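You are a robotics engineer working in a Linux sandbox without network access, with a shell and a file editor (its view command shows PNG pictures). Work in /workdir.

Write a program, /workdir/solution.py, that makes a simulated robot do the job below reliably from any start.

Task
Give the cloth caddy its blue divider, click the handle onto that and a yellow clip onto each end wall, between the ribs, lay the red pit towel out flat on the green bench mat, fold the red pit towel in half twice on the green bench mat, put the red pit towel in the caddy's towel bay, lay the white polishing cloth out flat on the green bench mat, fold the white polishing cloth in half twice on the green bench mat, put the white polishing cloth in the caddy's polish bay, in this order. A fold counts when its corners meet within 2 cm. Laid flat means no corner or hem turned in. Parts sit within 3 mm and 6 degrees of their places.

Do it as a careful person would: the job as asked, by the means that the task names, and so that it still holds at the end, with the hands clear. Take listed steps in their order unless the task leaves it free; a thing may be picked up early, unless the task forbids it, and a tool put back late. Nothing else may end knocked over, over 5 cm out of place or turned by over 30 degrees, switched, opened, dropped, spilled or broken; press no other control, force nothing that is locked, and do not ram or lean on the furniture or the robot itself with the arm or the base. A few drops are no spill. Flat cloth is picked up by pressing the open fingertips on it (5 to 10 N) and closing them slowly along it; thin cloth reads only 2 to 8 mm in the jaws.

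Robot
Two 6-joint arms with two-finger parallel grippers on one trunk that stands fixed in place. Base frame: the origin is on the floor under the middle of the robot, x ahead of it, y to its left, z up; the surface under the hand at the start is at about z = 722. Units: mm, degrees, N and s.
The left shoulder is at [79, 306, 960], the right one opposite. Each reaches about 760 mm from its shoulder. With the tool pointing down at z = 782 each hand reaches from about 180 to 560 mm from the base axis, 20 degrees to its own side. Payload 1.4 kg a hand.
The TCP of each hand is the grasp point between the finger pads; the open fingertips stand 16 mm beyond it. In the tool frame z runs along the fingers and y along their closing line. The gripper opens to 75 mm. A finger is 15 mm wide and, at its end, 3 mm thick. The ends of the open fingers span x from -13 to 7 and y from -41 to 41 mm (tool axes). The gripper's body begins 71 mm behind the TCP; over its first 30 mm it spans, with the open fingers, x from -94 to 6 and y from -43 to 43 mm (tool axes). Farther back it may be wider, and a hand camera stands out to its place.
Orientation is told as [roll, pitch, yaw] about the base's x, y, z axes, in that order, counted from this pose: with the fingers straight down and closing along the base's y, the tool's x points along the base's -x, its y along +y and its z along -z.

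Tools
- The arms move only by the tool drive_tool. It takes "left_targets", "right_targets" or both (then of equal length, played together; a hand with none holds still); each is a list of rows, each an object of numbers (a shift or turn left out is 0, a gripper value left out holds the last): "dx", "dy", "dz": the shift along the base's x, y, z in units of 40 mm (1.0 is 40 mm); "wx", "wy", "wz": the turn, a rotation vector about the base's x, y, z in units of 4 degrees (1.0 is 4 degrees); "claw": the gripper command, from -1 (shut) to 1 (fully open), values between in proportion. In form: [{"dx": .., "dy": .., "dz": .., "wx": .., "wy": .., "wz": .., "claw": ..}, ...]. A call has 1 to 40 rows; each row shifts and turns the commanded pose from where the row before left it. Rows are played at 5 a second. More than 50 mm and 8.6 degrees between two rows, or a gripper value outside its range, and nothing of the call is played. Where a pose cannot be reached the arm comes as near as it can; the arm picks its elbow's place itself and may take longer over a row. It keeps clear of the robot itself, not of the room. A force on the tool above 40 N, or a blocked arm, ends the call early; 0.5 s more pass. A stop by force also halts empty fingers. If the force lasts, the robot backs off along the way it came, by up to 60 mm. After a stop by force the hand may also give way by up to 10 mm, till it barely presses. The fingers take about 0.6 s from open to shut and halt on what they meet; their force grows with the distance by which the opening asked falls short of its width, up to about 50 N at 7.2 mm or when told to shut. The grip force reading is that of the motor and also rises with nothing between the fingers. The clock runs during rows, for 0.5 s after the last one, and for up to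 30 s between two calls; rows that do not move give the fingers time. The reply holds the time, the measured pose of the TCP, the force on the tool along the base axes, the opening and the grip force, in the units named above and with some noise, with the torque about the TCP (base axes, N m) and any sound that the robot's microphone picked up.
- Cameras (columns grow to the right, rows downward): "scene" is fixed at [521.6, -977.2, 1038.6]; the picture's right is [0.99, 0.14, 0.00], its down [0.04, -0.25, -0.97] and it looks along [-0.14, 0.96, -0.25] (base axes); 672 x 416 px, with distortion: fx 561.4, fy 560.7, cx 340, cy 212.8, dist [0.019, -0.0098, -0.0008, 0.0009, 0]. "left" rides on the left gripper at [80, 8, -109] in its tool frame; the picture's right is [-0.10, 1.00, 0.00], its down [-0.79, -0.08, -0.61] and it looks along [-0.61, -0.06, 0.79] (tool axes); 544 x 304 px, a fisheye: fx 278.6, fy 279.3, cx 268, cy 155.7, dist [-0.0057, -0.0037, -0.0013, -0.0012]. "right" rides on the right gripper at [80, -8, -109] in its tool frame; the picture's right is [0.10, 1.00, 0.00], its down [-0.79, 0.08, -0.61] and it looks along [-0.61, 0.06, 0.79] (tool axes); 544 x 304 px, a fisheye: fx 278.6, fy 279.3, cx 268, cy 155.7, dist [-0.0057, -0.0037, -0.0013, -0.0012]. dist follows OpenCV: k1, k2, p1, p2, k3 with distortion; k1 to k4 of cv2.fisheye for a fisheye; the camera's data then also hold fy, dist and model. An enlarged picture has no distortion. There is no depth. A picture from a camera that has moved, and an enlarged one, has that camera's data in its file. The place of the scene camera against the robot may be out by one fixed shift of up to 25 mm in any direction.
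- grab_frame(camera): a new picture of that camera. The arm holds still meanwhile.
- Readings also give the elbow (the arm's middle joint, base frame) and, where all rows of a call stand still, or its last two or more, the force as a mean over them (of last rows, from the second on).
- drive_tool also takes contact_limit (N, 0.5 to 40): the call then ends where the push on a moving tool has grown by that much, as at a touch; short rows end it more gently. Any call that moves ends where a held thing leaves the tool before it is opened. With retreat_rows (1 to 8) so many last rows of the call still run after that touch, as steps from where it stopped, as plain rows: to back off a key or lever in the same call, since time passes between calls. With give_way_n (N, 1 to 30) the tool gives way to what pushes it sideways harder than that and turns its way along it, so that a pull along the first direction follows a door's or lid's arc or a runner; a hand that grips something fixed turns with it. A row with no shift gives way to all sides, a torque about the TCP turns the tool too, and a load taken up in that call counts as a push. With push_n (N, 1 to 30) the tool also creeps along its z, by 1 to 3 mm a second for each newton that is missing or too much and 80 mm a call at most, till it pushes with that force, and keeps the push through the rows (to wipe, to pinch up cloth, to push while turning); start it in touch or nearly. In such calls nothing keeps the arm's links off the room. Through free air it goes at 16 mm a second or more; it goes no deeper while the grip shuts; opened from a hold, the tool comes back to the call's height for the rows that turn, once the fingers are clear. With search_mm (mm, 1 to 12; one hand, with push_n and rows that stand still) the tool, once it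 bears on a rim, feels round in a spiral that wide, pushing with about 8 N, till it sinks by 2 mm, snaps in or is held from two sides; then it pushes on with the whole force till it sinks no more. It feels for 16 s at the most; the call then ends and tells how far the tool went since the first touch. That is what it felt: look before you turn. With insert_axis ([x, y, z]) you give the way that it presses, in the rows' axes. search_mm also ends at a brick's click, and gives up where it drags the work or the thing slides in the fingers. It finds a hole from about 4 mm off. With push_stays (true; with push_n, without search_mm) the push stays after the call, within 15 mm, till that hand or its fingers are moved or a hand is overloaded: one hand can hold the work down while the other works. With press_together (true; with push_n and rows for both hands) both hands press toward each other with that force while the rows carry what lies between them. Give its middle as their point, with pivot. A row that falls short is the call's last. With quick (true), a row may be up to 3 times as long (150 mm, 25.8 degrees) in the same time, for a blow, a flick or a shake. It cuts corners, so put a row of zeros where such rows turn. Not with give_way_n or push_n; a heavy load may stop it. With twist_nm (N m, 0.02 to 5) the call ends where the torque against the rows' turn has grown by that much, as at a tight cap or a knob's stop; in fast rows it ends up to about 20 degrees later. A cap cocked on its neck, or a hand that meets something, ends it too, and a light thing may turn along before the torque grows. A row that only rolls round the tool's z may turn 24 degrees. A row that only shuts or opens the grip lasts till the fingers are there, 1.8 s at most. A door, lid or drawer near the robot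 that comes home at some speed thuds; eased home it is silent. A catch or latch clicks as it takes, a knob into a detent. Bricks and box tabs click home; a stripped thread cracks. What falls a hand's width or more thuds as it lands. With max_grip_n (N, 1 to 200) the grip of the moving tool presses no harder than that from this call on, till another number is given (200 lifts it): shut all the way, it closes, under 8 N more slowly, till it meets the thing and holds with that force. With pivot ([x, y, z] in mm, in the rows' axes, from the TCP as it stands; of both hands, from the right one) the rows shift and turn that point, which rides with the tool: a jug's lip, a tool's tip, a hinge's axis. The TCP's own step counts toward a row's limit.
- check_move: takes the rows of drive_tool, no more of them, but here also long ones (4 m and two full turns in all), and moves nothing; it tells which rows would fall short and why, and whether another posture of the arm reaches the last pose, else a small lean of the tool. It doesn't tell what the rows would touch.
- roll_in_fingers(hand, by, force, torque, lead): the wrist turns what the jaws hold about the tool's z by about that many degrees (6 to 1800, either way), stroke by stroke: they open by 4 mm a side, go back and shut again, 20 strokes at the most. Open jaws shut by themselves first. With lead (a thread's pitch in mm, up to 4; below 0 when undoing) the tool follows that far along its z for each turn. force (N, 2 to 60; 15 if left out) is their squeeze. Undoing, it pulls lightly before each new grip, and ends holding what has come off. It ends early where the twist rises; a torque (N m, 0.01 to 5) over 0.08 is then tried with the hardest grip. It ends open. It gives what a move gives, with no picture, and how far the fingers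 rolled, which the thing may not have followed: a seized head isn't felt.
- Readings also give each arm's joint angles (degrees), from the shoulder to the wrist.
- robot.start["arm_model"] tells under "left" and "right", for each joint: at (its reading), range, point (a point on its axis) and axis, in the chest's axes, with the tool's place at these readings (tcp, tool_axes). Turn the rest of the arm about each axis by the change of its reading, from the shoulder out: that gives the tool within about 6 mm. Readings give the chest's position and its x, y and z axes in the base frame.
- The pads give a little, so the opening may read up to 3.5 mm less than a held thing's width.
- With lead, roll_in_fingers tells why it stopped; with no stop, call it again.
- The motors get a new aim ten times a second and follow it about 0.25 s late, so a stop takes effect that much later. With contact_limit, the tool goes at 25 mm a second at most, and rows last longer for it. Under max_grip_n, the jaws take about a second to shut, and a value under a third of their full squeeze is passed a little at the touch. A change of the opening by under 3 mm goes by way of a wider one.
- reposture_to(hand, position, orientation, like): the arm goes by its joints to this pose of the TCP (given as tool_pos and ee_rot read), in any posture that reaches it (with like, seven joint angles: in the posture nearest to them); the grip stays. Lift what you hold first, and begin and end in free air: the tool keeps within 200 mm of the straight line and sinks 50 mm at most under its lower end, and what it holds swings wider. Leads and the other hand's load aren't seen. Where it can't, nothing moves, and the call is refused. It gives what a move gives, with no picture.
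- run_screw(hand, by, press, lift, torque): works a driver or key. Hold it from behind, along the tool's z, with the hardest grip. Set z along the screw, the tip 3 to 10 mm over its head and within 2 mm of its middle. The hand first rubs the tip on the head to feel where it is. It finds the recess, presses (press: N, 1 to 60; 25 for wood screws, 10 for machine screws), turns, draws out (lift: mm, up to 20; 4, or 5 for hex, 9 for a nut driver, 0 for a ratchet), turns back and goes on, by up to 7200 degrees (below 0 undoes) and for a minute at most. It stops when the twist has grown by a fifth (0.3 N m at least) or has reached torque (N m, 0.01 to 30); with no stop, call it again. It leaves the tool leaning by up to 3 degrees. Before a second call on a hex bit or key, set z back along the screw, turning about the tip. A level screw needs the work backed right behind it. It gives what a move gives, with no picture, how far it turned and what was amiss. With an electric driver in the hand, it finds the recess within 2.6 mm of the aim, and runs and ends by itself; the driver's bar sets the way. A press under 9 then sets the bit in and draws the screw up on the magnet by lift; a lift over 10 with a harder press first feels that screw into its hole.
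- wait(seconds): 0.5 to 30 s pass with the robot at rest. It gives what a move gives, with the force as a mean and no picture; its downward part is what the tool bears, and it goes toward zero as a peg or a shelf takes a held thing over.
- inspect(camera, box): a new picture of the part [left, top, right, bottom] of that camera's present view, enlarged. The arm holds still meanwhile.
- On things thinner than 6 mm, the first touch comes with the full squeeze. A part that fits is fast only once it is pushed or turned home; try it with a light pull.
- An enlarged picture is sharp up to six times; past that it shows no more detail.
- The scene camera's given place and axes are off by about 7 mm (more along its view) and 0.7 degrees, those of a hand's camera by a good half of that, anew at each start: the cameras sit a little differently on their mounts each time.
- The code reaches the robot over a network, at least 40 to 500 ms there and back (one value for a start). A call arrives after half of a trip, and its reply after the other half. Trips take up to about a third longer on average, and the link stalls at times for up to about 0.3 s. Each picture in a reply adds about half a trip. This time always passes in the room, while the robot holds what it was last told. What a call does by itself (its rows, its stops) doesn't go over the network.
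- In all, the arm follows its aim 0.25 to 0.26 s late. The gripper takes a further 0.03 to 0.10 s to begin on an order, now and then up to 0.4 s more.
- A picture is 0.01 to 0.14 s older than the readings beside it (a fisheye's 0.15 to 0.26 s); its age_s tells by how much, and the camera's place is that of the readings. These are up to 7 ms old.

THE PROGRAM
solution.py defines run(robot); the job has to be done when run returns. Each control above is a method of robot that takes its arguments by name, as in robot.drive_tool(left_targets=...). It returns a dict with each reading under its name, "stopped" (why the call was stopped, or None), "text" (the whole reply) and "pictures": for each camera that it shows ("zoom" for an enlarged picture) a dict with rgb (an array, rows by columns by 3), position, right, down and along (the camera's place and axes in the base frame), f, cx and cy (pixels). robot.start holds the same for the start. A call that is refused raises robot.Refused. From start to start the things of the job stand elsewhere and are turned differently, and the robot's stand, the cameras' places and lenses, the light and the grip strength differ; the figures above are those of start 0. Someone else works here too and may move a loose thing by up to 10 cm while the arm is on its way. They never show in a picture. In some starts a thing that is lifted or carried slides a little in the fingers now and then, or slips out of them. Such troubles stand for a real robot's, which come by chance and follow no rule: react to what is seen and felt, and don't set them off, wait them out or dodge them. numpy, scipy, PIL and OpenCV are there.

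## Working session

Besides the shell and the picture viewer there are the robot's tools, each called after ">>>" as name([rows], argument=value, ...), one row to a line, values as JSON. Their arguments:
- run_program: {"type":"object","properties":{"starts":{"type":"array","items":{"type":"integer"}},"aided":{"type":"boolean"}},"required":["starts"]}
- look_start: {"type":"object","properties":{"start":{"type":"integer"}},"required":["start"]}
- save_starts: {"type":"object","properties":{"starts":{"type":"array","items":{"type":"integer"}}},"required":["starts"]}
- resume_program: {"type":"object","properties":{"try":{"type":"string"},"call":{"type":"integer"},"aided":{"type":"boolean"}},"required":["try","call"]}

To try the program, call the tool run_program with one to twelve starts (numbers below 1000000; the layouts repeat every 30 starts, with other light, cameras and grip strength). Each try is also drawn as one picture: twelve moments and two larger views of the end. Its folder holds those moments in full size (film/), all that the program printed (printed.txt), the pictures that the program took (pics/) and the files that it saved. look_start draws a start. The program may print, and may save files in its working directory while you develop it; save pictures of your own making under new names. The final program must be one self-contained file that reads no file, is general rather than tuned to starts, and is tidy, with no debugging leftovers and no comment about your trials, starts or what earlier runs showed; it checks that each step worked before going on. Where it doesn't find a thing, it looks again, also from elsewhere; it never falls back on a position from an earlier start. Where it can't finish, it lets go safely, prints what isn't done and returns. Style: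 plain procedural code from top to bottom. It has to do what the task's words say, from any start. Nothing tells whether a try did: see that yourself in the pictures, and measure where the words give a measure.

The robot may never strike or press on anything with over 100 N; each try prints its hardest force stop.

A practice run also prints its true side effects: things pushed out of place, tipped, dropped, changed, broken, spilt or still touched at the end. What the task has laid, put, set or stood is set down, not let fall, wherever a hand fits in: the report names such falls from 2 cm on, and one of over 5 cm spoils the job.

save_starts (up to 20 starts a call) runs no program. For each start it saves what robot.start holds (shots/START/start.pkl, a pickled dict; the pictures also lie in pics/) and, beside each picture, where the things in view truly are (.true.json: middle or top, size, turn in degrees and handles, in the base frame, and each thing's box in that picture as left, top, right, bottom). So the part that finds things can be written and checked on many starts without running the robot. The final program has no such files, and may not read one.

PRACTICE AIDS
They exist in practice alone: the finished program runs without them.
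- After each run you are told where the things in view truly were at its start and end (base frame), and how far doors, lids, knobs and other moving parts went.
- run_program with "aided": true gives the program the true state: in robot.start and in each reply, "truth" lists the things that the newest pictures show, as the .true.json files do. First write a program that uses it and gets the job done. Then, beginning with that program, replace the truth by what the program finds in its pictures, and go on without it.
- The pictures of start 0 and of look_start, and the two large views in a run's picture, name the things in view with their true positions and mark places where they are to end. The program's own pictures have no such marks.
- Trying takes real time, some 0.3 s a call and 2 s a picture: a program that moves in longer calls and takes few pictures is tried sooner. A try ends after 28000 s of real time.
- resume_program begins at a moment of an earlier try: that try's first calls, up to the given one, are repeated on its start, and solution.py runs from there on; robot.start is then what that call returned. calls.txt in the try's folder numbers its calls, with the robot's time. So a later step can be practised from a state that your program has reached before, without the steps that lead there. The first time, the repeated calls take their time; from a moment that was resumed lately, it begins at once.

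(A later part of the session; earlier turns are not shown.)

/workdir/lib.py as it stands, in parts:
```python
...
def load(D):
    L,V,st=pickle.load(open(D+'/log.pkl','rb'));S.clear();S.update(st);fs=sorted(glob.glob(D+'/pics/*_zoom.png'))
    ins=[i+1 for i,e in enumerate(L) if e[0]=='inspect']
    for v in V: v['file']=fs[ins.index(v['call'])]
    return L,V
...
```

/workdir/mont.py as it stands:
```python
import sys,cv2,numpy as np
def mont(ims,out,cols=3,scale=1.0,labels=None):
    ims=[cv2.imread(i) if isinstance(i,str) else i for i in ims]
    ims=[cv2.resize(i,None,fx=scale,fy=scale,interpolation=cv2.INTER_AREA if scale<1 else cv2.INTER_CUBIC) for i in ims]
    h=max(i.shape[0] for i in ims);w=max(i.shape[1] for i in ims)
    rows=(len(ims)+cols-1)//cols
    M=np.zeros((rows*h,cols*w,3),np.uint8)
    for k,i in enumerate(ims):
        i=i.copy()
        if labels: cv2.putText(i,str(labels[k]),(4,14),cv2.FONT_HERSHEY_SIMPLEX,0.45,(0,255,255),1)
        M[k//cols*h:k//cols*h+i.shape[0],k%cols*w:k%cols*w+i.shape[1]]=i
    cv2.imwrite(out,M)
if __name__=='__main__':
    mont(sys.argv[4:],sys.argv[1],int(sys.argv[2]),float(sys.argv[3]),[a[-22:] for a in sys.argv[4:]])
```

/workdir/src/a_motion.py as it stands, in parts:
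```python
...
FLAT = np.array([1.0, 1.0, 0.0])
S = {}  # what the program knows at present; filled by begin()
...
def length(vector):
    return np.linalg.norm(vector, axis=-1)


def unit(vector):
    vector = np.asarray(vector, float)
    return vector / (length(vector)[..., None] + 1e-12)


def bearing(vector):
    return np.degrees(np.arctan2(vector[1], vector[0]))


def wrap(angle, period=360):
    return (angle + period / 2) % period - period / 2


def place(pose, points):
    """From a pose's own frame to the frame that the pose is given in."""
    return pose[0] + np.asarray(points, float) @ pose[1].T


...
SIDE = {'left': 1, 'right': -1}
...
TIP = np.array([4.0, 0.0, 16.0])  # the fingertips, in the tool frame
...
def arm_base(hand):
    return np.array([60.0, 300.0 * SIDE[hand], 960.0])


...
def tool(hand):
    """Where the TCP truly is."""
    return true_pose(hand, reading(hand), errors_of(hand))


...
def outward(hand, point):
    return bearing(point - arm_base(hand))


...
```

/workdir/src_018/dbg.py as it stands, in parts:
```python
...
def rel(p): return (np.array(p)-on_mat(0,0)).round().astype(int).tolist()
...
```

View /workdir/v/a.png

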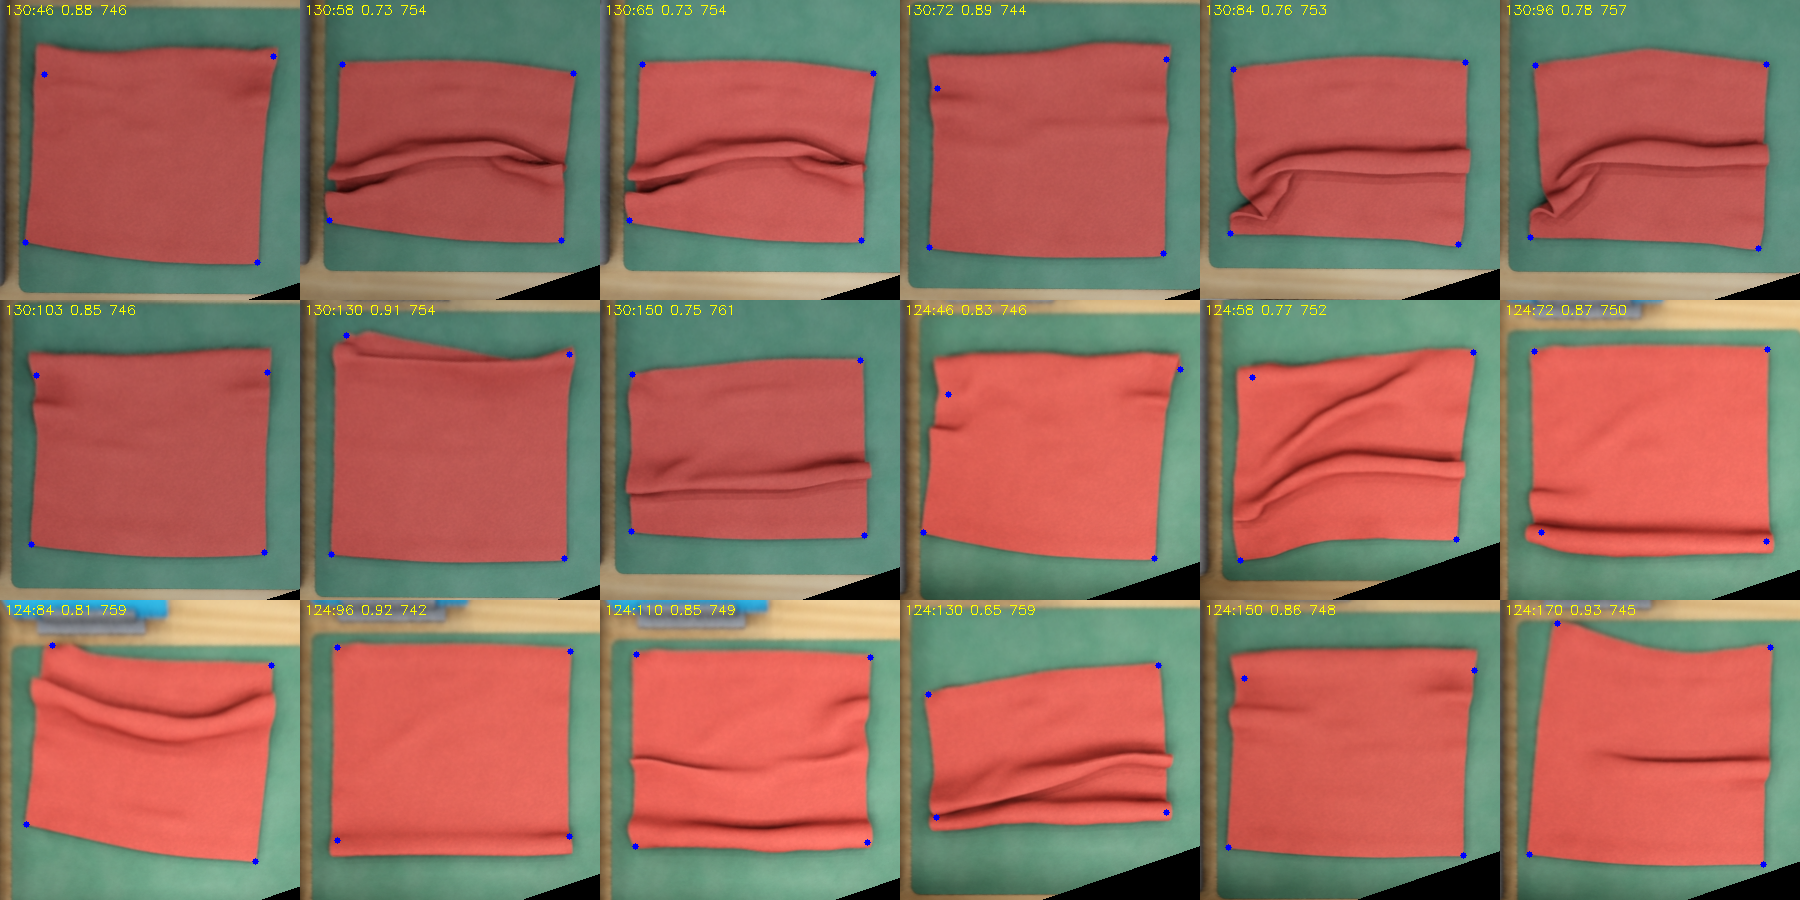

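```bash
cd /workdir; cat src/a_motion.py | sed -n 150,471p
```

```text
    """By how much the true joint angles exceed the motors' readings."""
    _, shoulder, elbow, wrist, roll, _ = np.radians(joints)
    on_wrist = (0.74 + 0.6 * np.sin(roll)) * np.sin(shoulder + elbow + wrist)
    on_elbow = on_wrist + 4.5 * np.sin(shoulder + elbow - ELBOW_BEND)
    error = errors[:6].copy()
    error[1:4] += errors[18:21] * [on_elbow + 7.9 * np.sin(shoulder), on_elbow, on_wrist]
    return error


def base_error(hand, errors):
    rotation = turn(errors[15:18])
    shift = errors[12:15] + [4.4 * errors[3], 2.2 * errors[4], 0]  # wrist offsets turn the hand more than they move its tips
    return arm_base(hand) + shift - rotation @ arm_base(hand), rotation


def errors_of(hand):
    return S['calibration'][SLOT[hand]]


def reading(hand):
    rotation = Rotation.from_euler('xyz', S['reply'][hand + '_ee_rot'], degrees=True).as_matrix()
    return np.array(S['reply'][hand + '_tool_pos'], float), rotation @ DOWN


def opening(hand):
    return S['reply'][hand + '_opening']


def true_joints(hand, read, errors):
    joints = inverse(hand, read)
    return joints + joint_error(errors, joints) - PLAY * np.tanh((inverse(hand, S['command'][hand]) - joints) / 0.3)


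def true_pose(hand, read, errors):
    return compose(base_error(hand, errors), forward(hand, true_joints(hand, read, errors)))


def tool(hand):
    """Where the TCP truly is."""
    return true_pose(hand, reading(hand), errors_of(hand))


def joints_for(hand, pose):
    return inverse(hand, compose(invert(base_error(hand, errors_of(hand))), pose))


def pose_at(hand, joints):
    return compose(base_error(hand, errors_of(hand)), forward(hand, joints))


def goal(hand):
    """Where the TCP will be after the moves planned so far."""
    return pose_at(hand, S['goal'][hand])


def reserve(hand, pose):
    """The least distance of a joint from the end of its useful range; below zero the pose is out of reach."""
    joints = joints_for(hand, pose)
    return min((joints - JOINT_LOW).min(), (JOINT_HIGH - joints).min())


def arm_balls(hand, joints):
    """The centres of the balls that fill an arm."""
    swing, shoulder, elbow, wrist = joints[:4]
    point, links = arm_base(hand) + 20 * yaw(swing)[:, 0], []
    for span, slope in ((UPPER_ARM, shoulder), (FOREARM, shoulder + elbow - np.degrees(ELBOW_BEND)), (WRIST, shoulder + elbow + wrist)):
        rotation = yaw(swing) @ turn([0, slope, 0])
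        point = point + span * rotation[:, 2]
        links.append((point, rotation))
    links.append(forward(hand, joints))
    return np.vstack([place(link, BALLS[BALLS[:, 0] == index, 1:4]) for index, link in enumerate(links)])


def balls_at(hand, pose):
    joints = joints_for(hand, pose)
    return arm_balls(hand, joints - joint_error(errors_of(hand), joints))


def arms_apart(left, right):
    """The gaps between all balls of the left arm and all of the right."""
    return length(left[..., :, None, :] - right[..., None, :, :]) - BALLS[:, 4:] - BALLS[:, 4]


def trunk_room(balls):
    """How far an arm stays from the robot's trunk and the beam that crosses it."""
    beam = length(np.maximum(np.abs(balls - [0, 0, 831.5]) - [162, 420, 29.5], 0)) - BALLS[:, 4] - 10 * (BALLS[:, 1] > 80)
    return min(beam[2:].min(), length(np.maximum(np.abs(balls[0, :2]) - [62, 90], 0)) - BALLS[0, 4])


def aim(point, heading, tilt):
    """The pose with the fingertips at a point, leaning so that they point along a heading, with the jaws level."""
    rotation = yaw(heading) @ turn([0, -tilt, 0]) @ DOWN
    return point - rotation @ TIP, rotation


def outward(hand, point):
    return bearing(point - arm_base(hand))


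def leaning(hand, point, rotation):
    """The pose with the fingertips at a point that the arm reaches with the least lean and spin away from a rotation."""
    across, poses = yaw(outward(hand, point))[:, 1], []
    for lean in sorted(range(-60, 90, 3), key=abs):
        turned = turn(-lean * across) @ rotation
        spin = S['goal'][hand][5] + wrap(joints_for(hand, (point - turned @ TIP, turned))[5] - S['goal'][hand][5])
        turned = turned @ yaw(np.clip(spin, -104, 104) - spin)
        poses.append((point - turned @ TIP, turned))
        if reserve(hand, poses[-1]) > 4:
            return poses[-1]
    return max(poses, key=lambda pose: reserve(hand, pose))


def reach(hand, point, tilt=0):
    return leaning(hand, point, aim(point, outward(hand, point), tilt)[1])


# ---------------------------------------------------------------- moving

def forget_command(hand):
    """After a stop the robot takes the place where the hand stands as its new command."""
    S['command'][hand] = reading(hand)
    S['goal'][hand] = true_joints(hand, reading(hand), errors_of(hand))
    S['lead'][hand], S['trim'][hand] = np.zeros(6), np.zeros(6)
    S['push'][hand] = np.zeros(3)


def levers(hand, joints, point=TIP):
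    """How a point of the tool moves with each joint, in mm a degree."""
    at = place(forward(hand, joints), point)
    return np.array([place(forward(hand, joints + step), point) - at for step in np.eye(6) * 0.01]) / 0.01


def queue_row(hand):
    """Queues the command that takes the joints to their goal against friction and makes them give the push."""
    joints = S['goal'][hand]
    command = joints - joint_error(errors_of(hand), joints) + S['lead'][hand] + S['trim'][hand]
    if S['push'][hand].any():
        torques = np.degrees(levers(hand, joints)) @ S['push'][hand] / 1000
        command += np.degrees(torques / STIFFNESS)
    S['queue'][hand].append((forward(hand, np.clip(command, JOINT_LOW - [4, 4, 20, 4, 4, 4], JOINT_HIGH + 4)), S['claw'][hand]))


def route(hand, pose, count):
    """Joint angles along the straight line to a pose, or straight through joint space if that line can't be held."""
    start, first, last = goal(hand), S['goal'][hand], joints_for(hand, pose)
    swing = turn_vector(pose[1] @ start[1].T)
    shares = np.arange(count + 1) / count
    path = np.array([joints_for(hand, (start[0] + share * (pose[0] - start[0]), turn(share * swing) @ start[1])) for share in shares])
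    low, high = np.min([JOINT_LOW, first, last], 0) - 2, np.max([JOINT_HIGH, first, last], 0) + 2
    if (path < low).any() or (path > high).any() or np.abs(np.diff(path, axis=0)).max() > 30:
        path = first + shares[:, None] * (last - first)
    return path[1:]


def rows_needed(hand, pose, step):
    swing = max(length(turn_vector(pose[1] @ goal(hand)[1].T)), abs(joints_for(hand, pose)[5] - S['goal'][hand][5]) * 0.8)
    return int(max(length(pose[0] - goal(hand)[0]) / step, swing / 7)) + 1


def plan(hand, pose=None, claw=None, step=35, rows=None, push=None):
    """Queues a move (step: mm a row). The opening and the force on what the tips touch change evenly along it."""
    pose = pose or goal(hand)
    count = rows or rows_needed(hand, pose, step)
    for index, joints in enumerate(route(hand, pose, count)):
        S['lead'][hand] = np.clip(S['lead'][hand] + (joints - S['goal'][hand]) * DEAD_BAND / 0.2, -DEAD_BAND, DEAD_BAND)
        S['goal'][hand] = joints
        if claw is not None:
            S['claw'][hand] += (claw - S['claw'][hand]) / (count - index)
        if push is not None:
            S['push'][hand] = S['push'][hand] + (push - S['push'][hand]) / (count - index)
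        queue_row(hand)


def pause(hand, rows):
    for _ in range(rows):
        queue_row(hand)


def plan_together(poses, step=35, **options):
    """Queues moves of one or both hands that begin and end at the same time."""
    longest = max(len(queue) for queue in S['queue'].values())
    count = max(rows_needed(hand, pose, step) for hand, pose in poses.items())
    for hand, pose in poses.items():
        pause(hand, longest - len(S['queue'][hand]))
        plan(hand, pose, rows=count, **options)


def stagger():
    """Delays one hand's queued moves by as few rows as keep the arms apart."""
    if not all(S['queue'].values()):
        return
    rows = {hand: [(S['command'][hand], S['queue'][hand][0][1])] + S['queue'][hand] for hand in SIDE}
    left, right = (np.array([arm_balls(hand, inverse(hand, pose)) for pose, _ in rows[hand]]) for hand in SIDE)
    room, ticks, best = arms_apart(left[:, None], right).min(axis=(2, 3)), np.arange(len(left) + len(right)), (-np.inf, 0)
    for delay in range(-len(left), len(right) + 1):
        gaps = room[np.clip(ticks - max(delay, 0), 0, len(left) - 1), np.clip(ticks + min(delay, 0), 0, len(right) - 1)]
        best = max(best, (min(gaps.min(), 35) - 0.3 * abs(delay), delay))
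    for hand in SIDE:
        S['queue'][hand][:0] = rows[hand][:1] * max(0, best[1] * SIDE[hand])


def send(queues):
    """Turns commanded poses into rows and runs them. Gives how many of the poses were reached."""
    rows, origins = {hand: [] for hand in queues}, []
    for index in range(max(len(queue) for queue in queues.values())):
        steps = {}
        for hand, queue in queues.items():
            pose, claw = queue[min(index, len(queue) - 1)]
            steps[hand] = pose[0] - S['command'][hand][0], turn_vector(pose[1] @ S['command'][hand][1].T), claw
            S['command'][hand] = pose
        parts = 1 + int(max(max(length(shift) / 49.5, length(swing) / 8.5) for shift, swing, _ in steps.values()))
        origins += [index] * parts
        for hand, (shift, swing, claw) in steps.items():
            values = np.r_[shift / 40 / parts, swing / 4 / parts, np.clip(claw / 37.5 - 1, -1, 1)]
            rows[hand] += [dict(zip(('dx', 'dy', 'dz', 'wx', 'wy', 'wz', 'claw'), values.tolist()))] * parts
    for first in range(0, len(origins), 40):
        reply = S['reply'] = S['robot'].drive_tool(max_grip_n=S['squeeze'], **{hand + '_targets': rows[hand][first:first + 40] for hand in queues})
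        S['snaps'] += 'snap' in reply['text'] or 'click' in reply['text']
        if reply['stopped'] or 'out of reach' in reply['text']:
            for hand in SIDE if reply['stopped'] else queues:
                forget_command(hand)
            S['adrift'] = set() if reply['stopped'] else S['adrift'] | set(queues)
            row = re.search(r'row (\d+)', reply['stopped'] or '')
            return origins[min(first + (int(row[1]) - 1 if row else 0), len(origins) - 1)]
    return origins[-1] + 1


def play():
    """Runs the queued moves. Tells whether they ran to their end.

    Cloth that settles in the jaws is often reported as lost, so that stop only counts while a part is held."""
    queues = {hand: queue for hand, queue in S['queue'].items() if queue}
    planned = {key: dict(S[key]) for key in ('goal', 'lead', 'trim', 'push')}
    S['queue'] = {hand: [] for hand in SIDE}
    for _ in range(5) if queues else ():
        S.update({key: dict(value) for key, value in planned.items()})
        done = send(queues)
        if done == max(len(queue) for queue in queues.values()):
            return True
        if S['held'] or 'left the tool' not in (S['reply']['stopped'] or ''):
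            break
        queues = {hand: queue[min(done, len(queue) - 1):] for hand, queue in queues.items()}
    return not queues


def renew_commands():
    """After a move that fell short the robot's command is unknown: gives it anew for hands that stand in free air."""
    for hand in [hand for hand in S['adrift'] if reading(hand)[0][2] > CLEAR - 20]:
        position, rotation = S['command'][hand]
        try:
            S['reply'] = S['robot'].reposture_to(hand=hand, position=position.tolist(), like=list(S['reply'][hand + '_joint angles']),
                                                 orientation=Rotation.from_matrix(rotation @ DOWN).as_euler('xyz', degrees=True).tolist())
            S['adrift'].discard(hand)
        except S['robot'].Refused:
            continue


def travel(hand, pose, claw=None, height=CLEAR):
    """Queues a move that rises clear, crosses over and comes down to a pose."""
    start = goal(hand)
    if length((pose[0] - start[0]) * FLAT) > 12 or length(turn_vector(pose[1] @ start[1].T)) > 10:
        if start[0][2] < height - 5:
            plan(hand, raised(start, height - start[0][2]))
            pause(hand, 1)
        S['trim'][hand] = np.zeros(6)
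        plan(hand, raised(pose, max(0, height - pose[0][2])), claw, step=42)
    plan(hand, pose, claw, step=25)


def tips(hand):
    return place(tool(hand), TIP)


def relax(hand):
    """Queues a row that takes all force off the hand where it stands."""
    S['goal'][hand] = joints_for(hand, tool(hand))
    S['lead'][hand], S['trim'][hand], S['push'][hand] = np.zeros(6), np.zeros(6), np.zeros(3)
    queue_row(hand)


def dip(hand, depth, rows):
    """Queues a move down by the shoulder alone, which leaves the other joints as they stand."""
    change = -depth / levers(hand, S['goal'][hand])[1, 2]
    S['lead'][hand][1] = np.sign(change) * DEAD_BAND[1]
    for _ in range(rows):
        S['goal'][hand] = S['goal'][hand] + [0, change / rows, 0, 0, 0, 0]
        queue_row(hand)


def hover(hand, pose, height):
    """Queues a move to where a dip by a height ends in a pose."""
    target = joints_for(hand, pose)
    target[1] += height / levers(hand, target)[1, 2]
    plan(hand, pose_at(hand, target), step=7)
    pause(hand, 1)


def line_up(hand, pose, point=TIP, tolerance=0.9):
    """Lets the wrist make up for the other joints' friction, until a dip would take a point of the tool to its place in a pose.

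    Tells whether it stood nearly right from the first."""
    target = joints_for(hand, pose)
    lever = levers(hand, target, point)
    sway = length(lever - lever[1] * lever[:, 2:] / lever[1, 2])
    urge, misses = np.zeros(6), []
    while play() and len(misses) < 7:
        joints = joints_for(hand, tool(hand))
        steps = np.linalg.solve(lever[[1, 3, 4]].T, (target - joints) @ lever)[1:]
        misses.append((np.abs(steps) * sway[3:5]).max())
        note('line', steps * sway[3:5])
        if misses[-1] <= tolerance + 0.3 * (len(misses) == 1):
            return len(misses) == 1
        for joint, step in zip((3, 4), steps):
            if abs(step) * sway[joint] > tolerance:
                way = np.sign(step)
                urge[joint] = urge[joint] * 1.3 + 0.14 * way if urge[joint] * way > 0 else 0.01 * way
                S['lead'][hand][joint] = way * DEAD_BAND[joint]
                S['trim'][hand][joint] = np.clip(joints[joint] + step + urge[joint] - S['goal'][hand][joint], -3.5, 3.5)
        pause(hand, 1)
    return False
```

```bash
cd /workdir; cat lib.py; cat t55.py
```

```text
import glob,pickle,os,sys,json
from mont import mont
exec(''.join(open(f).read() for f in sorted(glob.glob('/workdir/src/[a-d]_*.py'))))
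np.set_printoptions(suppress=True,linewidth=200,precision=1,floatmode='fixed')
def load(D):
    L,V,st=pickle.load(open(D+'/log.pkl','rb'));S.clear();S.update(st);fs=sorted(glob.glob(D+'/pics/*_zoom.png'))
    ins=[i+1 for i,e in enumerate(L) if e[0]=='inspect']
    for v in V: v['file']=fs[ins.index(v['call'])]
    return L,V
def full(v):
    v=dict(v,rgb=cv2.imread(v['file'])[...,::-1].astype(np.float32));S['calibration']=v['cal'].copy()
    v['hidden']=cover(v,place(v['tool'],box_corners([100,130,40],[-42,0,-82])))
    for s in(-1,1): v['hidden']|=cover(v,place(v['tool'],finger_points(v['gap'],s,1.2)))
    return v
def dots(im,v,P,col,r=1):
    for u in project(v,np.reshape(P,(-1,3))):
        if abs(u).max()<2000: cv2.circle(im,tuple((u*8).round().astype(int).tolist()),int(r*8),col,-1,cv2.LINE_AA,3)
def overlay(v):
    v=full(v);im=cv2.imread(v['file'])
    for n,c,e in LANDMARKS: e=placed_edges(frame(n),e);dots(im,v,e[in_sight(v,c,e),0],(0,0,255),.7)
    cv2.drawContours(im,cv2.findContours(np.uint8(v['hidden']),0,1)[0],-1,(255,0,255))
    for n,p in v.get('parts',[]): dots(im,v,placed_edges(p,part_edges(n))[:,0],(255,0,0) if n!='divider' else (0,255,255),.7)
    return im
from lib import *
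import re
for d in sorted(glob.glob(f'runs/{sys.argv[1]}_start*')):
    L,Vs=load(d);last=-9
    for i,e in enumerate(L):
        t=e[2].get('text','')
        if 'out of reach' in t or 'passed its limit' in t or 'blocked' in t:
            if i-last>6:
                S.update(reply=e[2],command=e[3],calibration=e[7])
                m=re.search(r'(left|right) hand out of reach.*?\((row.*?)\)',t) or re.search(r'row \d+ \((left|right) hand\): (.{30})',t)
                h=m[1] if m else 'left';j=inverse(h,reading(h));b=arm_balls(h,j)
                r=(length(np.maximum(np.abs(b - [0, 0, 831.5]) - [162, 420, 29.5], 0)) - BALLS[:, 4])
                print(d[9:],i+1,e[4][-38:],h[0],(m[2] if m else t[:60]).replace('the arm would meet the ',''),'n',len(e[1].get(h+'_targets',[])),'tips',tips(h).round(),'goal',place(e[6][h],TIP).round(),'J',j.round(),'trunk',round(r[2:].min()),r[2:].argmin()+2,'F',e[2][h+'_wrist_force'],'mat',frame('mat')[0][:2].round())
            last=i
```

```bash
cd /workdir; cat > t61.py <<'E'
from lib import *
# wipes: direction rel. to outward, lean along the stroke, jaws along stroke, achieved share
rows=[]
for b in sys.argv[1:]:
  for d in sorted(glob.glob(f'runs/{b}_start*')):
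    L,Vs=load(d);i=0
    while i<len(L):
        if L[i][4].endswith('draw_along>approach>send') and L[i+1][4].endswith('draw_along>send') if i+1<len(L) else False:
            j=i+1
            while j<len(L) and L[j][4].endswith('draw_along>send'): j+=1
            for h in SIDE:
                if h+'_targets' not in L[i+1][1] or j-i<4: continue
                P=[]
                for e in L[i+1:j-1]:
                    S.update(reply=e[2],command=e[3],calibration=e[7]);P.append((tool(h),place(e[6][h],TIP),e[2][h+'_wrist_force']))
                t0=place(P[0][0],TIP);st=(P[1][1]-P[0][1])*FLAT;u=unit(st);got=(place(P[-1][0],TIP)-t0)@u;R=P[0][0][1]
                if length(st)>25: rows.append((d[5:8]+d[14:],i+1,h[0],L[i][4].split('>')[-4],abs(wrap(bearing(u)-outward(h,t0))),np.degrees(np.arcsin(R[:,2]@u)),abs(R[:,1]@u),length(st),length(st)-got,t0[2]-724,place(P[-1][0],TIP)[2]-724,P[0][2][2],P[-1][2][2],-np.array(P[-1][2])@u,length((t0-arm_base(h))*FLAT)))
            i=j
        else: i+=1
for lo,hi in((0,30),(30,60),(60,120),(120,150),(150,181)):
    r=[x for x in rows if lo<=x[4]<hi];print(lo,hi,len(r),'stall>8',sum(x[8]>8 for x in r),'median lean',np.median([x[5] for x in r]).round())
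for x in sorted(rows,key=lambda x:x[4]):
    if x[8]>12 or x[4]<14: print(*[round(float(y),1) if not isinstance(y,str) else y for y in x])
E
python3 t61.py 018 019
```

```text
0 30 87 stall>8 49 median lean 0.0
30 60 68 stall>8 8 median lean 24.0
60 120 38 stall>8 2 median lean 0.0
120 150 75 stall>8 14 median lean -3.0
150 181 105 stall>8 60 median lean 0.0
019137 92.0 r square_up 0.1 -0.5 1.0 29.2 0.0 5.2 5.7 10.6 8.5 7.3 364.3
01897 77.0 r push_in 0.2 -0.3 0.4 34.9 12.2 4.6 5.4 11.7 10.1 8.3 280.9
019123 216.0 r pull_out 0.2 -0.8 1.0 75.9 17.0 4.4 4.7 14.7 11.6 12.8 394.4
019126 146.0 r push_in 1.2 -0.3 0.7 75.2 31.2 5.5 6.9 13.8 11.3 13.0 312.7
01898 226.0 r square_up 1.4 -0.2 1.0 34.4 -0.6 10.8 10.4 5.0 6.3 8.2 336.2
01896 57.0 r pull_out 1.5 0.3 1.0 83.3 3.2 5.7 5.9 8.3 6.2 11.9 428.8
018101 242.0 r push_in 1.5 -0.6 1.0 30.0 28.3 4.9 5.0 15.9 14.6 9.8 306.4
019127 145.0 r push_in 2.7 -0.0 0.7 83.5 16.9 4.6 5.6 13.8 10.0 11.3 289.8
019121 147.0 r push_in 2.7 -0.0 0.7 40.4 31.9 4.9 6.5 14.9 11.0 10.9 278.1
019121 54.0 r push_in 2.8 -0.1 0.7 76.2 20.0 4.6 5.9 12.8 9.2 10.8 292.9
019145 68.0 r pull_out 3.2 0.0 1.0 95.0 -28.1 4.2 6.8 10.8 2.4 -0.3 412.2
018107 64.0 r pull_out 3.2 15.6 0.7 131.4 -1.1 5.2 5.0 8.9 7.8 12.1 416.8
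018119 57.0 r push_in 3.3 0.1 1.0 74.1 7.9 5.7 5.6 10.8 8.4 9.9 385.3
01896 244.0 r pull_out 3.4 0.2 1.0 63.5 -3.9 5.7 6.3 9.0 4.6 10.7 448.8
019124 233.0 r push_in 3.5 -1.4 1.0 83.5 70.4 6.3 6.2 18.7 14.3 15.8 323.9
019137 61.0 r push_in 3.8 0.0 0.7 81.4 -3.1 4.1 4.8 10.3 7.7 12.2 385.8
019124 195.0 r push_in 4.2 -0.9 0.8 83.5 39.1 6.8 8.1 16.7 11.7 12.0 319.9
019124 58.0 r pull_out 4.2 -0.2 1.0 64.2 38.6 6.7 8.3 13.1 3.4 -3.3 405.6
019131 136.0 r push_in 4.3 -0.0 0.8 76.5 13.0 5.2 6.2 13.4 10.2 12.1 327.2
019124 94.0 r push_in 4.4 0.2 0.8 72.7 43.0 6.4 8.1 17.7 12.5 13.3 309.7
01890 174.0 r push_in 4.5 -0.5 0.7 70.6 38.7 6.7 7.8 15.6 9.8 12.6 326.5
019124 265.0 r push_in 4.6 -1.1 0.8 67.5 49.6 6.6 8.3 18.5 13.9 14.2 304.3
018107 205.0 r pull_out 4.6 16.7 0.6 87.7 0.7 4.6 4.1 10.0 9.8 8.4 461.1
01890 253.0 r pull_out 5.1 16.4 0.7 42.8 38.7 7.2 6.3 10.5 14.5 14.9 487.3
019123 248.0 r push_in 5.1 -0.5 0.4 37.6 33.2 4.2 6.0 16.0 12.2 10.8 280.5
019144 74.0 r push_in 5.1 -1.0 1.0 71.5 57.2 5.1 5.1 14.9 12.9 14.6 372.8
018101 96.0 r pull_out 5.3 -0.0 1.0 52.1 -20.5 5.3 7.8 8.9 2.3 1.2 461.4
019124 219.0 r push_in 5.4 -0.9 0.4 58.5 48.0 6.5 8.5 17.6 12.1 14.4 296.2
019137 191.0 r push_in 5.4 0.0 0.6 83.5 -1.2 3.7 4.5 12.0 8.6 11.8 383.9
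019130 159.0 r push_in 5.5 -1.1 1.0 73.4 61.9 6.1 5.6 16.2 14.3 15.5 335.1
018101 72.0 r pull_out 5.5 -0.0 1.0 69.3 4.1 5.7 5.8 8.1 8.0 11.0 444.5
019124 73.0 r push_in 5.6 0.0 0.8 83.5 39.9 6.4 8.2 16.0 11.3 13.2 323.6
01897 103.0 l pull_out 5.8 47.5 0.1 40.6 -0.4 7.7 7.7 10.4 7.9 12.0 625.9
01890 222.0 r push_in 5.8 -0.7 0.6 62.6 33.9 6.3 7.5 15.2 9.5 12.3 329.2
01890 198.0 r push_in 5.8 -0.6 0.6 53.0 40.1 6.3 7.4 15.7 10.3 12.4 319.7
01897 132.0 r push_in 5.9 0.1 0.6 80.0 8.0 4.5 5.4 11.4 8.5 10.1 315.2
019120 111.0 r pull_out 6.0 32.8 0.6 53.9 -2.1 6.9 5.0 15.0 27.8 25.1 489.3
018119 190.0 r pull_out 6.1 30.0 0.1 77.1 -8.4 6.0 6.5 10.7 2.5 -1.3 502.1
019121 77.0 r push_in 6.2 -0.2 0.8 83.5 16.3 4.7 5.7 12.7 10.0 9.9 307.8
019122 56.0 r push_in 6.3 -0.2 0.2 83.5 26.7 6.4 7.9 13.1 10.0 13.0 311.8
01891 69.0 r pull_out 6.3 0.1 1.0 81.8 4.2 5.1 5.2 10.9 7.4 11.7 384.9
01898 107.0 r pull_out 6.3 -0.1 1.0 82.0 23.3 7.2 7.0 10.4 9.0 8.7 425.6
01898 186.0 r pull_out 6.5 0.2 1.0 66.6 25.5 7.2 6.8 8.7 10.0 14.4 440.3
01898 162.0 r pull_out 6.6 0.0 1.0 71.0 25.7 7.2 7.1 9.6 9.6 12.6 436.4
01890 57.0 r pull_out 6.6 0.3 1.0 75.6 27.5 7.5 6.7 10.1 10.7 10.5 436.6
019121 135.0 r pull_out 7.1 -0.0 1.0 63.6 6.2 4.6 4.9 10.9 8.9 12.5 409.7
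019126 76.0 r push_in 7.7 -0.0 0.8 83.5 26.5 5.1 6.7 13.3 9.5 12.2 328.9
019124 120.0 r pull_out 8.0 0.5 1.0 68.4 29.0 6.4 6.7 13.3 11.1 15.5 410.0
018101 233.0 r pull_out 8.0 0.0 1.0 54.9 2.1 5.2 5.6 8.0 9.7 11.8 457.0
019127 123.0 r push_in 8.1 0.0 0.6 83.5 12.6 4.6 5.5 13.1 9.1 9.9 302.3
019131 69.0 r pull_out 8.3 -0.1 1.0 68.9 4.8 5.7 6.6 10.7 7.8 6.1 430.4
019131 93.0 r pull_out 9.0 0.1 1.0 75.8 -6.1 5.6 6.8 10.6 7.5 6.4 443.7
018101 209.0 r pull_out 9.1 0.2 1.0 68.4 13.6 5.0 5.6 10.7 8.6 12.5 445.9
01897 168.0 r pull_out 9.1 0.0 1.0 64.8 3.2 4.6 4.6 10.6 7.3 12.2 402.8
01897 309.0 r push_in 9.1 0.0 0.6 80.0 20.4 4.0 5.6 14.9 8.5 9.2 295.7
019127 203.0 r pull_out 9.4 -0.1 1.0 73.0 2.4 4.3 4.4 11.4 8.6 13.9 399.5
019124 153.0 r pull_out 9.9 0.5 1.0 64.1 28.2 6.4 6.8 14.5 11.1 14.1 414.8
019123 285.0 r square_up 10.1 -0.9 1.0 26.3 14.4 5.1 5.7 17.5 14.1 10.6 302.3
019145 112.0 r pull_out 10.8 19.3 0.8 60.7 -12.4 5.4 3.4 13.3 21.0 16.2 473.8
019130 85.0 r pull_out 10.9 1.9 1.0 85.2 67.1 6.5 5.8 12.1 29.4 23.0 435.7
019145 88.0 r push_in 11.0 -0.1 1.0 80.7 33.8 4.1 4.3 13.5 12.8 11.3 341.5
01898 47.0 r push_in 11.1 -0.0 0.6 80.0 14.0 6.7 7.7 10.8 7.5 8.8 344.6
01892 59.0 r pull_out 11.9 -0.3 1.0 66.1 20.0 7.4 7.5 9.4 9.2 12.3 445.5
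018119 92.0 r square_up 12.6 0.1 1.0 26.9 -1.5 6.3 6.1 10.3 6.9 7.3 366.2
01898 218.0 r square_up 12.8 -0.6 1.0 36.0 -2.5 10.4 10.8 5.4 3.6 6.2 298.5
01898 234.0 r square_up 13.6 0.2 1.0 35.7 -1.2 11.2 10.8 4.0 5.5 8.1 368.6
019130 116.0 r pull_out 14.1 2.4 1.0 89.6 72.9 6.6 10.4 12.6 1.9 4.8 438.8
019124 177.0 r pull_out 15.2 0.2 1.0 59.9 58.4 6.6 9.2 13.5 3.5 5.2 417.0
01898 83.0 r pull_out 15.5 0.7 1.0 53.5 31.5 7.2 7.1 9.8 11.8 1.5 457.7
019126 57.0 r pull_out 15.9 0.1 1.0 90.1 67.3 5.7 3.8 10.4 29.5 15.2 432.9
019130 59.0 r pull_out 17.0 10.0 0.9 93.4 92.9 6.4 7.8 11.4 3.5 4.5 435.8
01898 138.0 r pull_out 17.7 0.1 1.0 46.5 26.2 7.5 7.6 9.0 8.2 12.3 460.8
019130 142.0 r pull_out 17.9 10.8 0.9 90.4 89.1 6.3 8.0 14.5 4.0 4.3 433.5
019144 48.0 r pull_out 18.7 30.0 0.0 93.6 77.2 8.4 10.9 12.4 3.3 4.5 496.3
019120 59.0 r pull_out 18.9 9.2 0.9 78.5 71.4 7.3 8.7 11.4 1.7 5.4 459.1
019120 92.0 r pull_out 21.2 19.3 0.4 70.6 67.2 6.6 5.5 12.8 31.9 18.1 455.1
019124 58.0 l pull_out 41.3 21.3 0.7 83.8 31.6 5.0 5.6 7.8 7.6 10.4 553.6
019122 56.0 l push_in 49.9 7.1 0.9 83.5 20.6 7.0 6.9 12.5 9.5 4.3 477.4
01890 222.0 l push_in 50.1 7.1 0.8 62.6 20.8 6.6 6.5 10.1 9.2 1.2 473.0
01890 198.0 l push_in 50.5 -0.3 0.6 53.0 15.9 6.7 5.5 9.8 10.7 11.3 470.0
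019126 146.0 l push_in 50.9 14.1 0.8 75.2 28.6 7.6 7.6 9.9 11.0 4.2 511.4
019124 94.0 l push_in 52.8 10.2 0.8 72.7 34.8 6.2 6.0 10.1 10.6 2.8 496.3
019124 265.0 l push_in 55.1 -3.8 1.0 67.5 12.5 6.5 6.9 9.9 6.6 10.1 507.8
019124 219.0 l push_in 56.7 6.6 0.8 58.5 15.0 6.5 6.3 9.4 7.5 9.7 500.6
019144 98.0 r push_in 88.5 15.2 0.7 49.9 24.4 5.1 6.8 12.3 7.8 7.3 526.9
019130 171.0 l pull_out 121.7 0.3 0.5 92.1 14.6 6.4 7.8 9.8 5.7 7.4 497.1
019124 245.0 l pull_out 122.7 2.6 1.0 112.2 13.2 5.9 7.8 10.6 5.9 7.2 505.0
019124 277.0 l pull_out 122.8 -1.6 1.0 78.3 12.8 7.5 7.4 6.7 5.9 6.9 491.2
01890 210.0 l pull_out 131.3 0.4 0.7 51.8 13.2 6.3 7.3 11.0 5.0 6.0 449.6
019122 68.0 l pull_out 131.6 0.7 0.7 74.1 15.0 6.5 7.5 7.2 8.9 2.7 462.7
019126 170.0 l pull_out 133.7 0.0 0.7 35.8 14.2 7.3 8.3 11.0 9.8 6.3 473.8
01890 234.0 l pull_out 134.6 0.4 0.7 52.9 12.6 6.2 7.5 10.7 5.9 7.1 452.6
019131 101.0 l pull_out 135.0 0.3 0.7 81.3 12.6 3.6 5.2 11.5 9.9 3.5 500.5
019123 260.0 r pull_out 152.8 1.2 1.0 28.7 12.5 4.3 4.7 20.8 10.2 8.3 237.7
019144 55.0 r pull_out 156.5 0.8 0.9 30.0 17.5 5.2 4.9 17.1 7.7 8.6 307.1
018101 254.0 r pull_out 157.8 0.5 0.9 38.3 16.8 4.5 4.8 17.3 8.2 5.5 271.1
019130 171.0 r pull_out 160.2 1.7 0.9 61.3 27.1 6.0 4.8 16.5 7.0 8.5 283.6
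019124 245.0 r pull_out 160.3 1.5 0.9 61.3 39.4 6.7 5.8 20.4 14.5 8.6 267.0
019124 207.0 r pull_out 160.8 1.5 0.9 59.0 25.1 6.4 5.5 23.9 9.3 5.0 264.9
01897 321.0 r pull_out 161.9 0.4 0.9 39.5 13.8 4.2 4.3 17.7 9.1 4.9 256.3
01890 297.0 r pull_out 167.0 1.3 1.0 48.8 35.9 5.8 5.2 21.5 12.8 6.0 256.1
019126 158.0 r pull_out 168.6 0.3 0.8 56.8 20.1 5.3 5.0 15.7 7.0 6.3 291.0
01890 186.0 r pull_out 169.0 0.7 0.8 50.8 24.7 6.3 5.9 17.6 6.3 7.9 285.7
019124 277.0 r pull_out 169.4 1.5 0.8 50.3 42.8 7.3 7.1 22.3 12.6 9.3 257.4
019120 47.0 r push_in 170.4 -0.2 0.6 79.7 20.0 6.7 7.0 9.4 5.2 7.5 412.2
019131 101.0 r pull_out 171.2 0.7 1.0 86.1 20.7 5.2 5.0 18.6 6.1 6.6 292.9
019120 118.0 r pull_out 171.4 0.1 0.8 50.7 23.3 6.3 5.9 17.6 6.6 8.0 283.5
018107 193.0 r push_in 172.1 -0.2 0.6 57.4 13.8 3.9 5.0 8.9 4.2 7.4 446.2
019126 88.0 r pull_out 173.2 0.1 0.8 77.3 25.6 5.1 5.0 13.7 6.0 6.2 299.4
019123 204.0 r push_in 173.3 0.8 1.0 83.5 13.9 4.6 4.3 16.1 6.1 6.6 341.9
01898 95.0 r push_in 173.6 0.0 1.0 61.5 12.6 7.5 7.7 10.9 4.0 7.4 421.1
019126 170.0 r pull_out 173.6 0.6 1.0 52.2 17.4 5.0 4.8 19.3 7.2 5.0 263.0
01890 45.0 r push_in 173.7 0.1 0.6 80.0 20.5 7.2 7.5 8.7 4.4 7.8 403.4
01898 174.0 r push_in 174.6 0.2 0.6 58.6 18.5 7.2 7.7 9.0 4.5 7.3 425.2
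019126 100.0 r push_in 174.9 -0.2 0.8 55.5 18.8 5.8 6.5 9.4 5.4 7.6 428.6
01898 150.0 r push_in 175.0 0.2 0.6 64.4 20.3 7.1 7.8 9.3 5.3 5.2 424.5
019137 198.0 r pull_out 175.0 0.0 0.6 96.0 23.8 4.0 3.7 12.4 6.4 7.2 374.2
019121 123.0 r push_in 175.0 -0.0 0.8 76.8 17.6 5.5 5.5 12.7 7.4 5.3 360.8
019137 217.0 r pull_out 175.4 -0.2 0.4 71.7 27.3 3.8 3.7 11.7 7.6 8.8 352.7
019120 154.0 r pull_out 176.0 0.3 0.8 34.9 26.0 6.2 5.7 19.0 6.5 6.6 264.2
019127 189.0 r push_in 176.0 0.5 0.3 83.5 23.9 4.3 4.4 10.1 6.5 6.7 372.4
01891 57.0 r push_in 176.3 -0.0 1.0 80.0 12.6 5.0 5.4 11.6 4.0 5.5 337.6
019124 46.0 r push_in 176.4 -0.1 0.3 83.5 33.1 7.1 6.6 12.2 6.5 8.3 341.1
019124 108.0 r push_in 176.4 -0.2 1.0 83.5 20.8 6.7 6.7 14.0 5.5 6.3 380.1
01898 126.0 r push_in 176.7 -0.4 0.7 47.3 15.9 7.5 8.0 8.7 3.3 6.7 437.5
01890 210.0 r pull_out 176.7 0.8 0.8 38.9 28.6 6.3 6.6 18.2 6.8 6.0 275.6
019130 104.0 r push_in 176.7 1.3 1.0 83.5 17.4 5.9 5.4 13.1 4.7 7.0 400.9
01890 234.0 r pull_out 176.7 0.7 0.7 63.5 38.3 6.2 5.9 14.6 6.1 6.3 300.0
019130 73.0 r push_in 176.9 1.4 1.0 83.5 18.6 5.9 5.8 12.5 5.8 7.3 404.1
01892 47.0 r push_in 177.3 -0.0 0.7 59.9 17.5 7.1 7.5 9.2 3.8 6.2 414.0
019120 130.0 r pull_out 177.7 0.4 0.7 35.8 27.9 6.4 5.6 18.2 6.2 5.7 265.5
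018101 197.0 r push_in 177.7 -0.4 0.7 61.7 13.8 4.6 5.7 8.0 5.0 6.2 434.4
019124 165.0 r push_in 177.9 -0.5 0.7 67.8 32.2 6.9 7.0 12.0 5.9 7.4 391.2
01897 156.0 r push_in 178.0 -0.3 0.7 53.5 15.5 5.2 5.4 10.0 4.4 6.5 382.6
019120 80.0 r push_in 178.2 0.2 0.7 65.1 23.7 6.6 7.0 13.9 6.1 7.4 409.3
019131 81.0 r push_in 178.6 -0.6 0.7 63.7 13.1 5.5 6.4 10.0 6.3 7.6 435.1
01897 144.0 r pull_out 179.3 0.5 1.0 62.7 16.7 4.5 4.0 17.0 8.8 4.9 268.7
019120 142.0 r pull_out 179.3 0.5 0.7 36.1 26.2 6.6 5.7 18.4 7.3 6.5 265.3
019124 141.0 r push_in 179.4 -0.5 0.7 83.5 33.4 6.8 6.5 14.2 6.5 7.4 360.6
```

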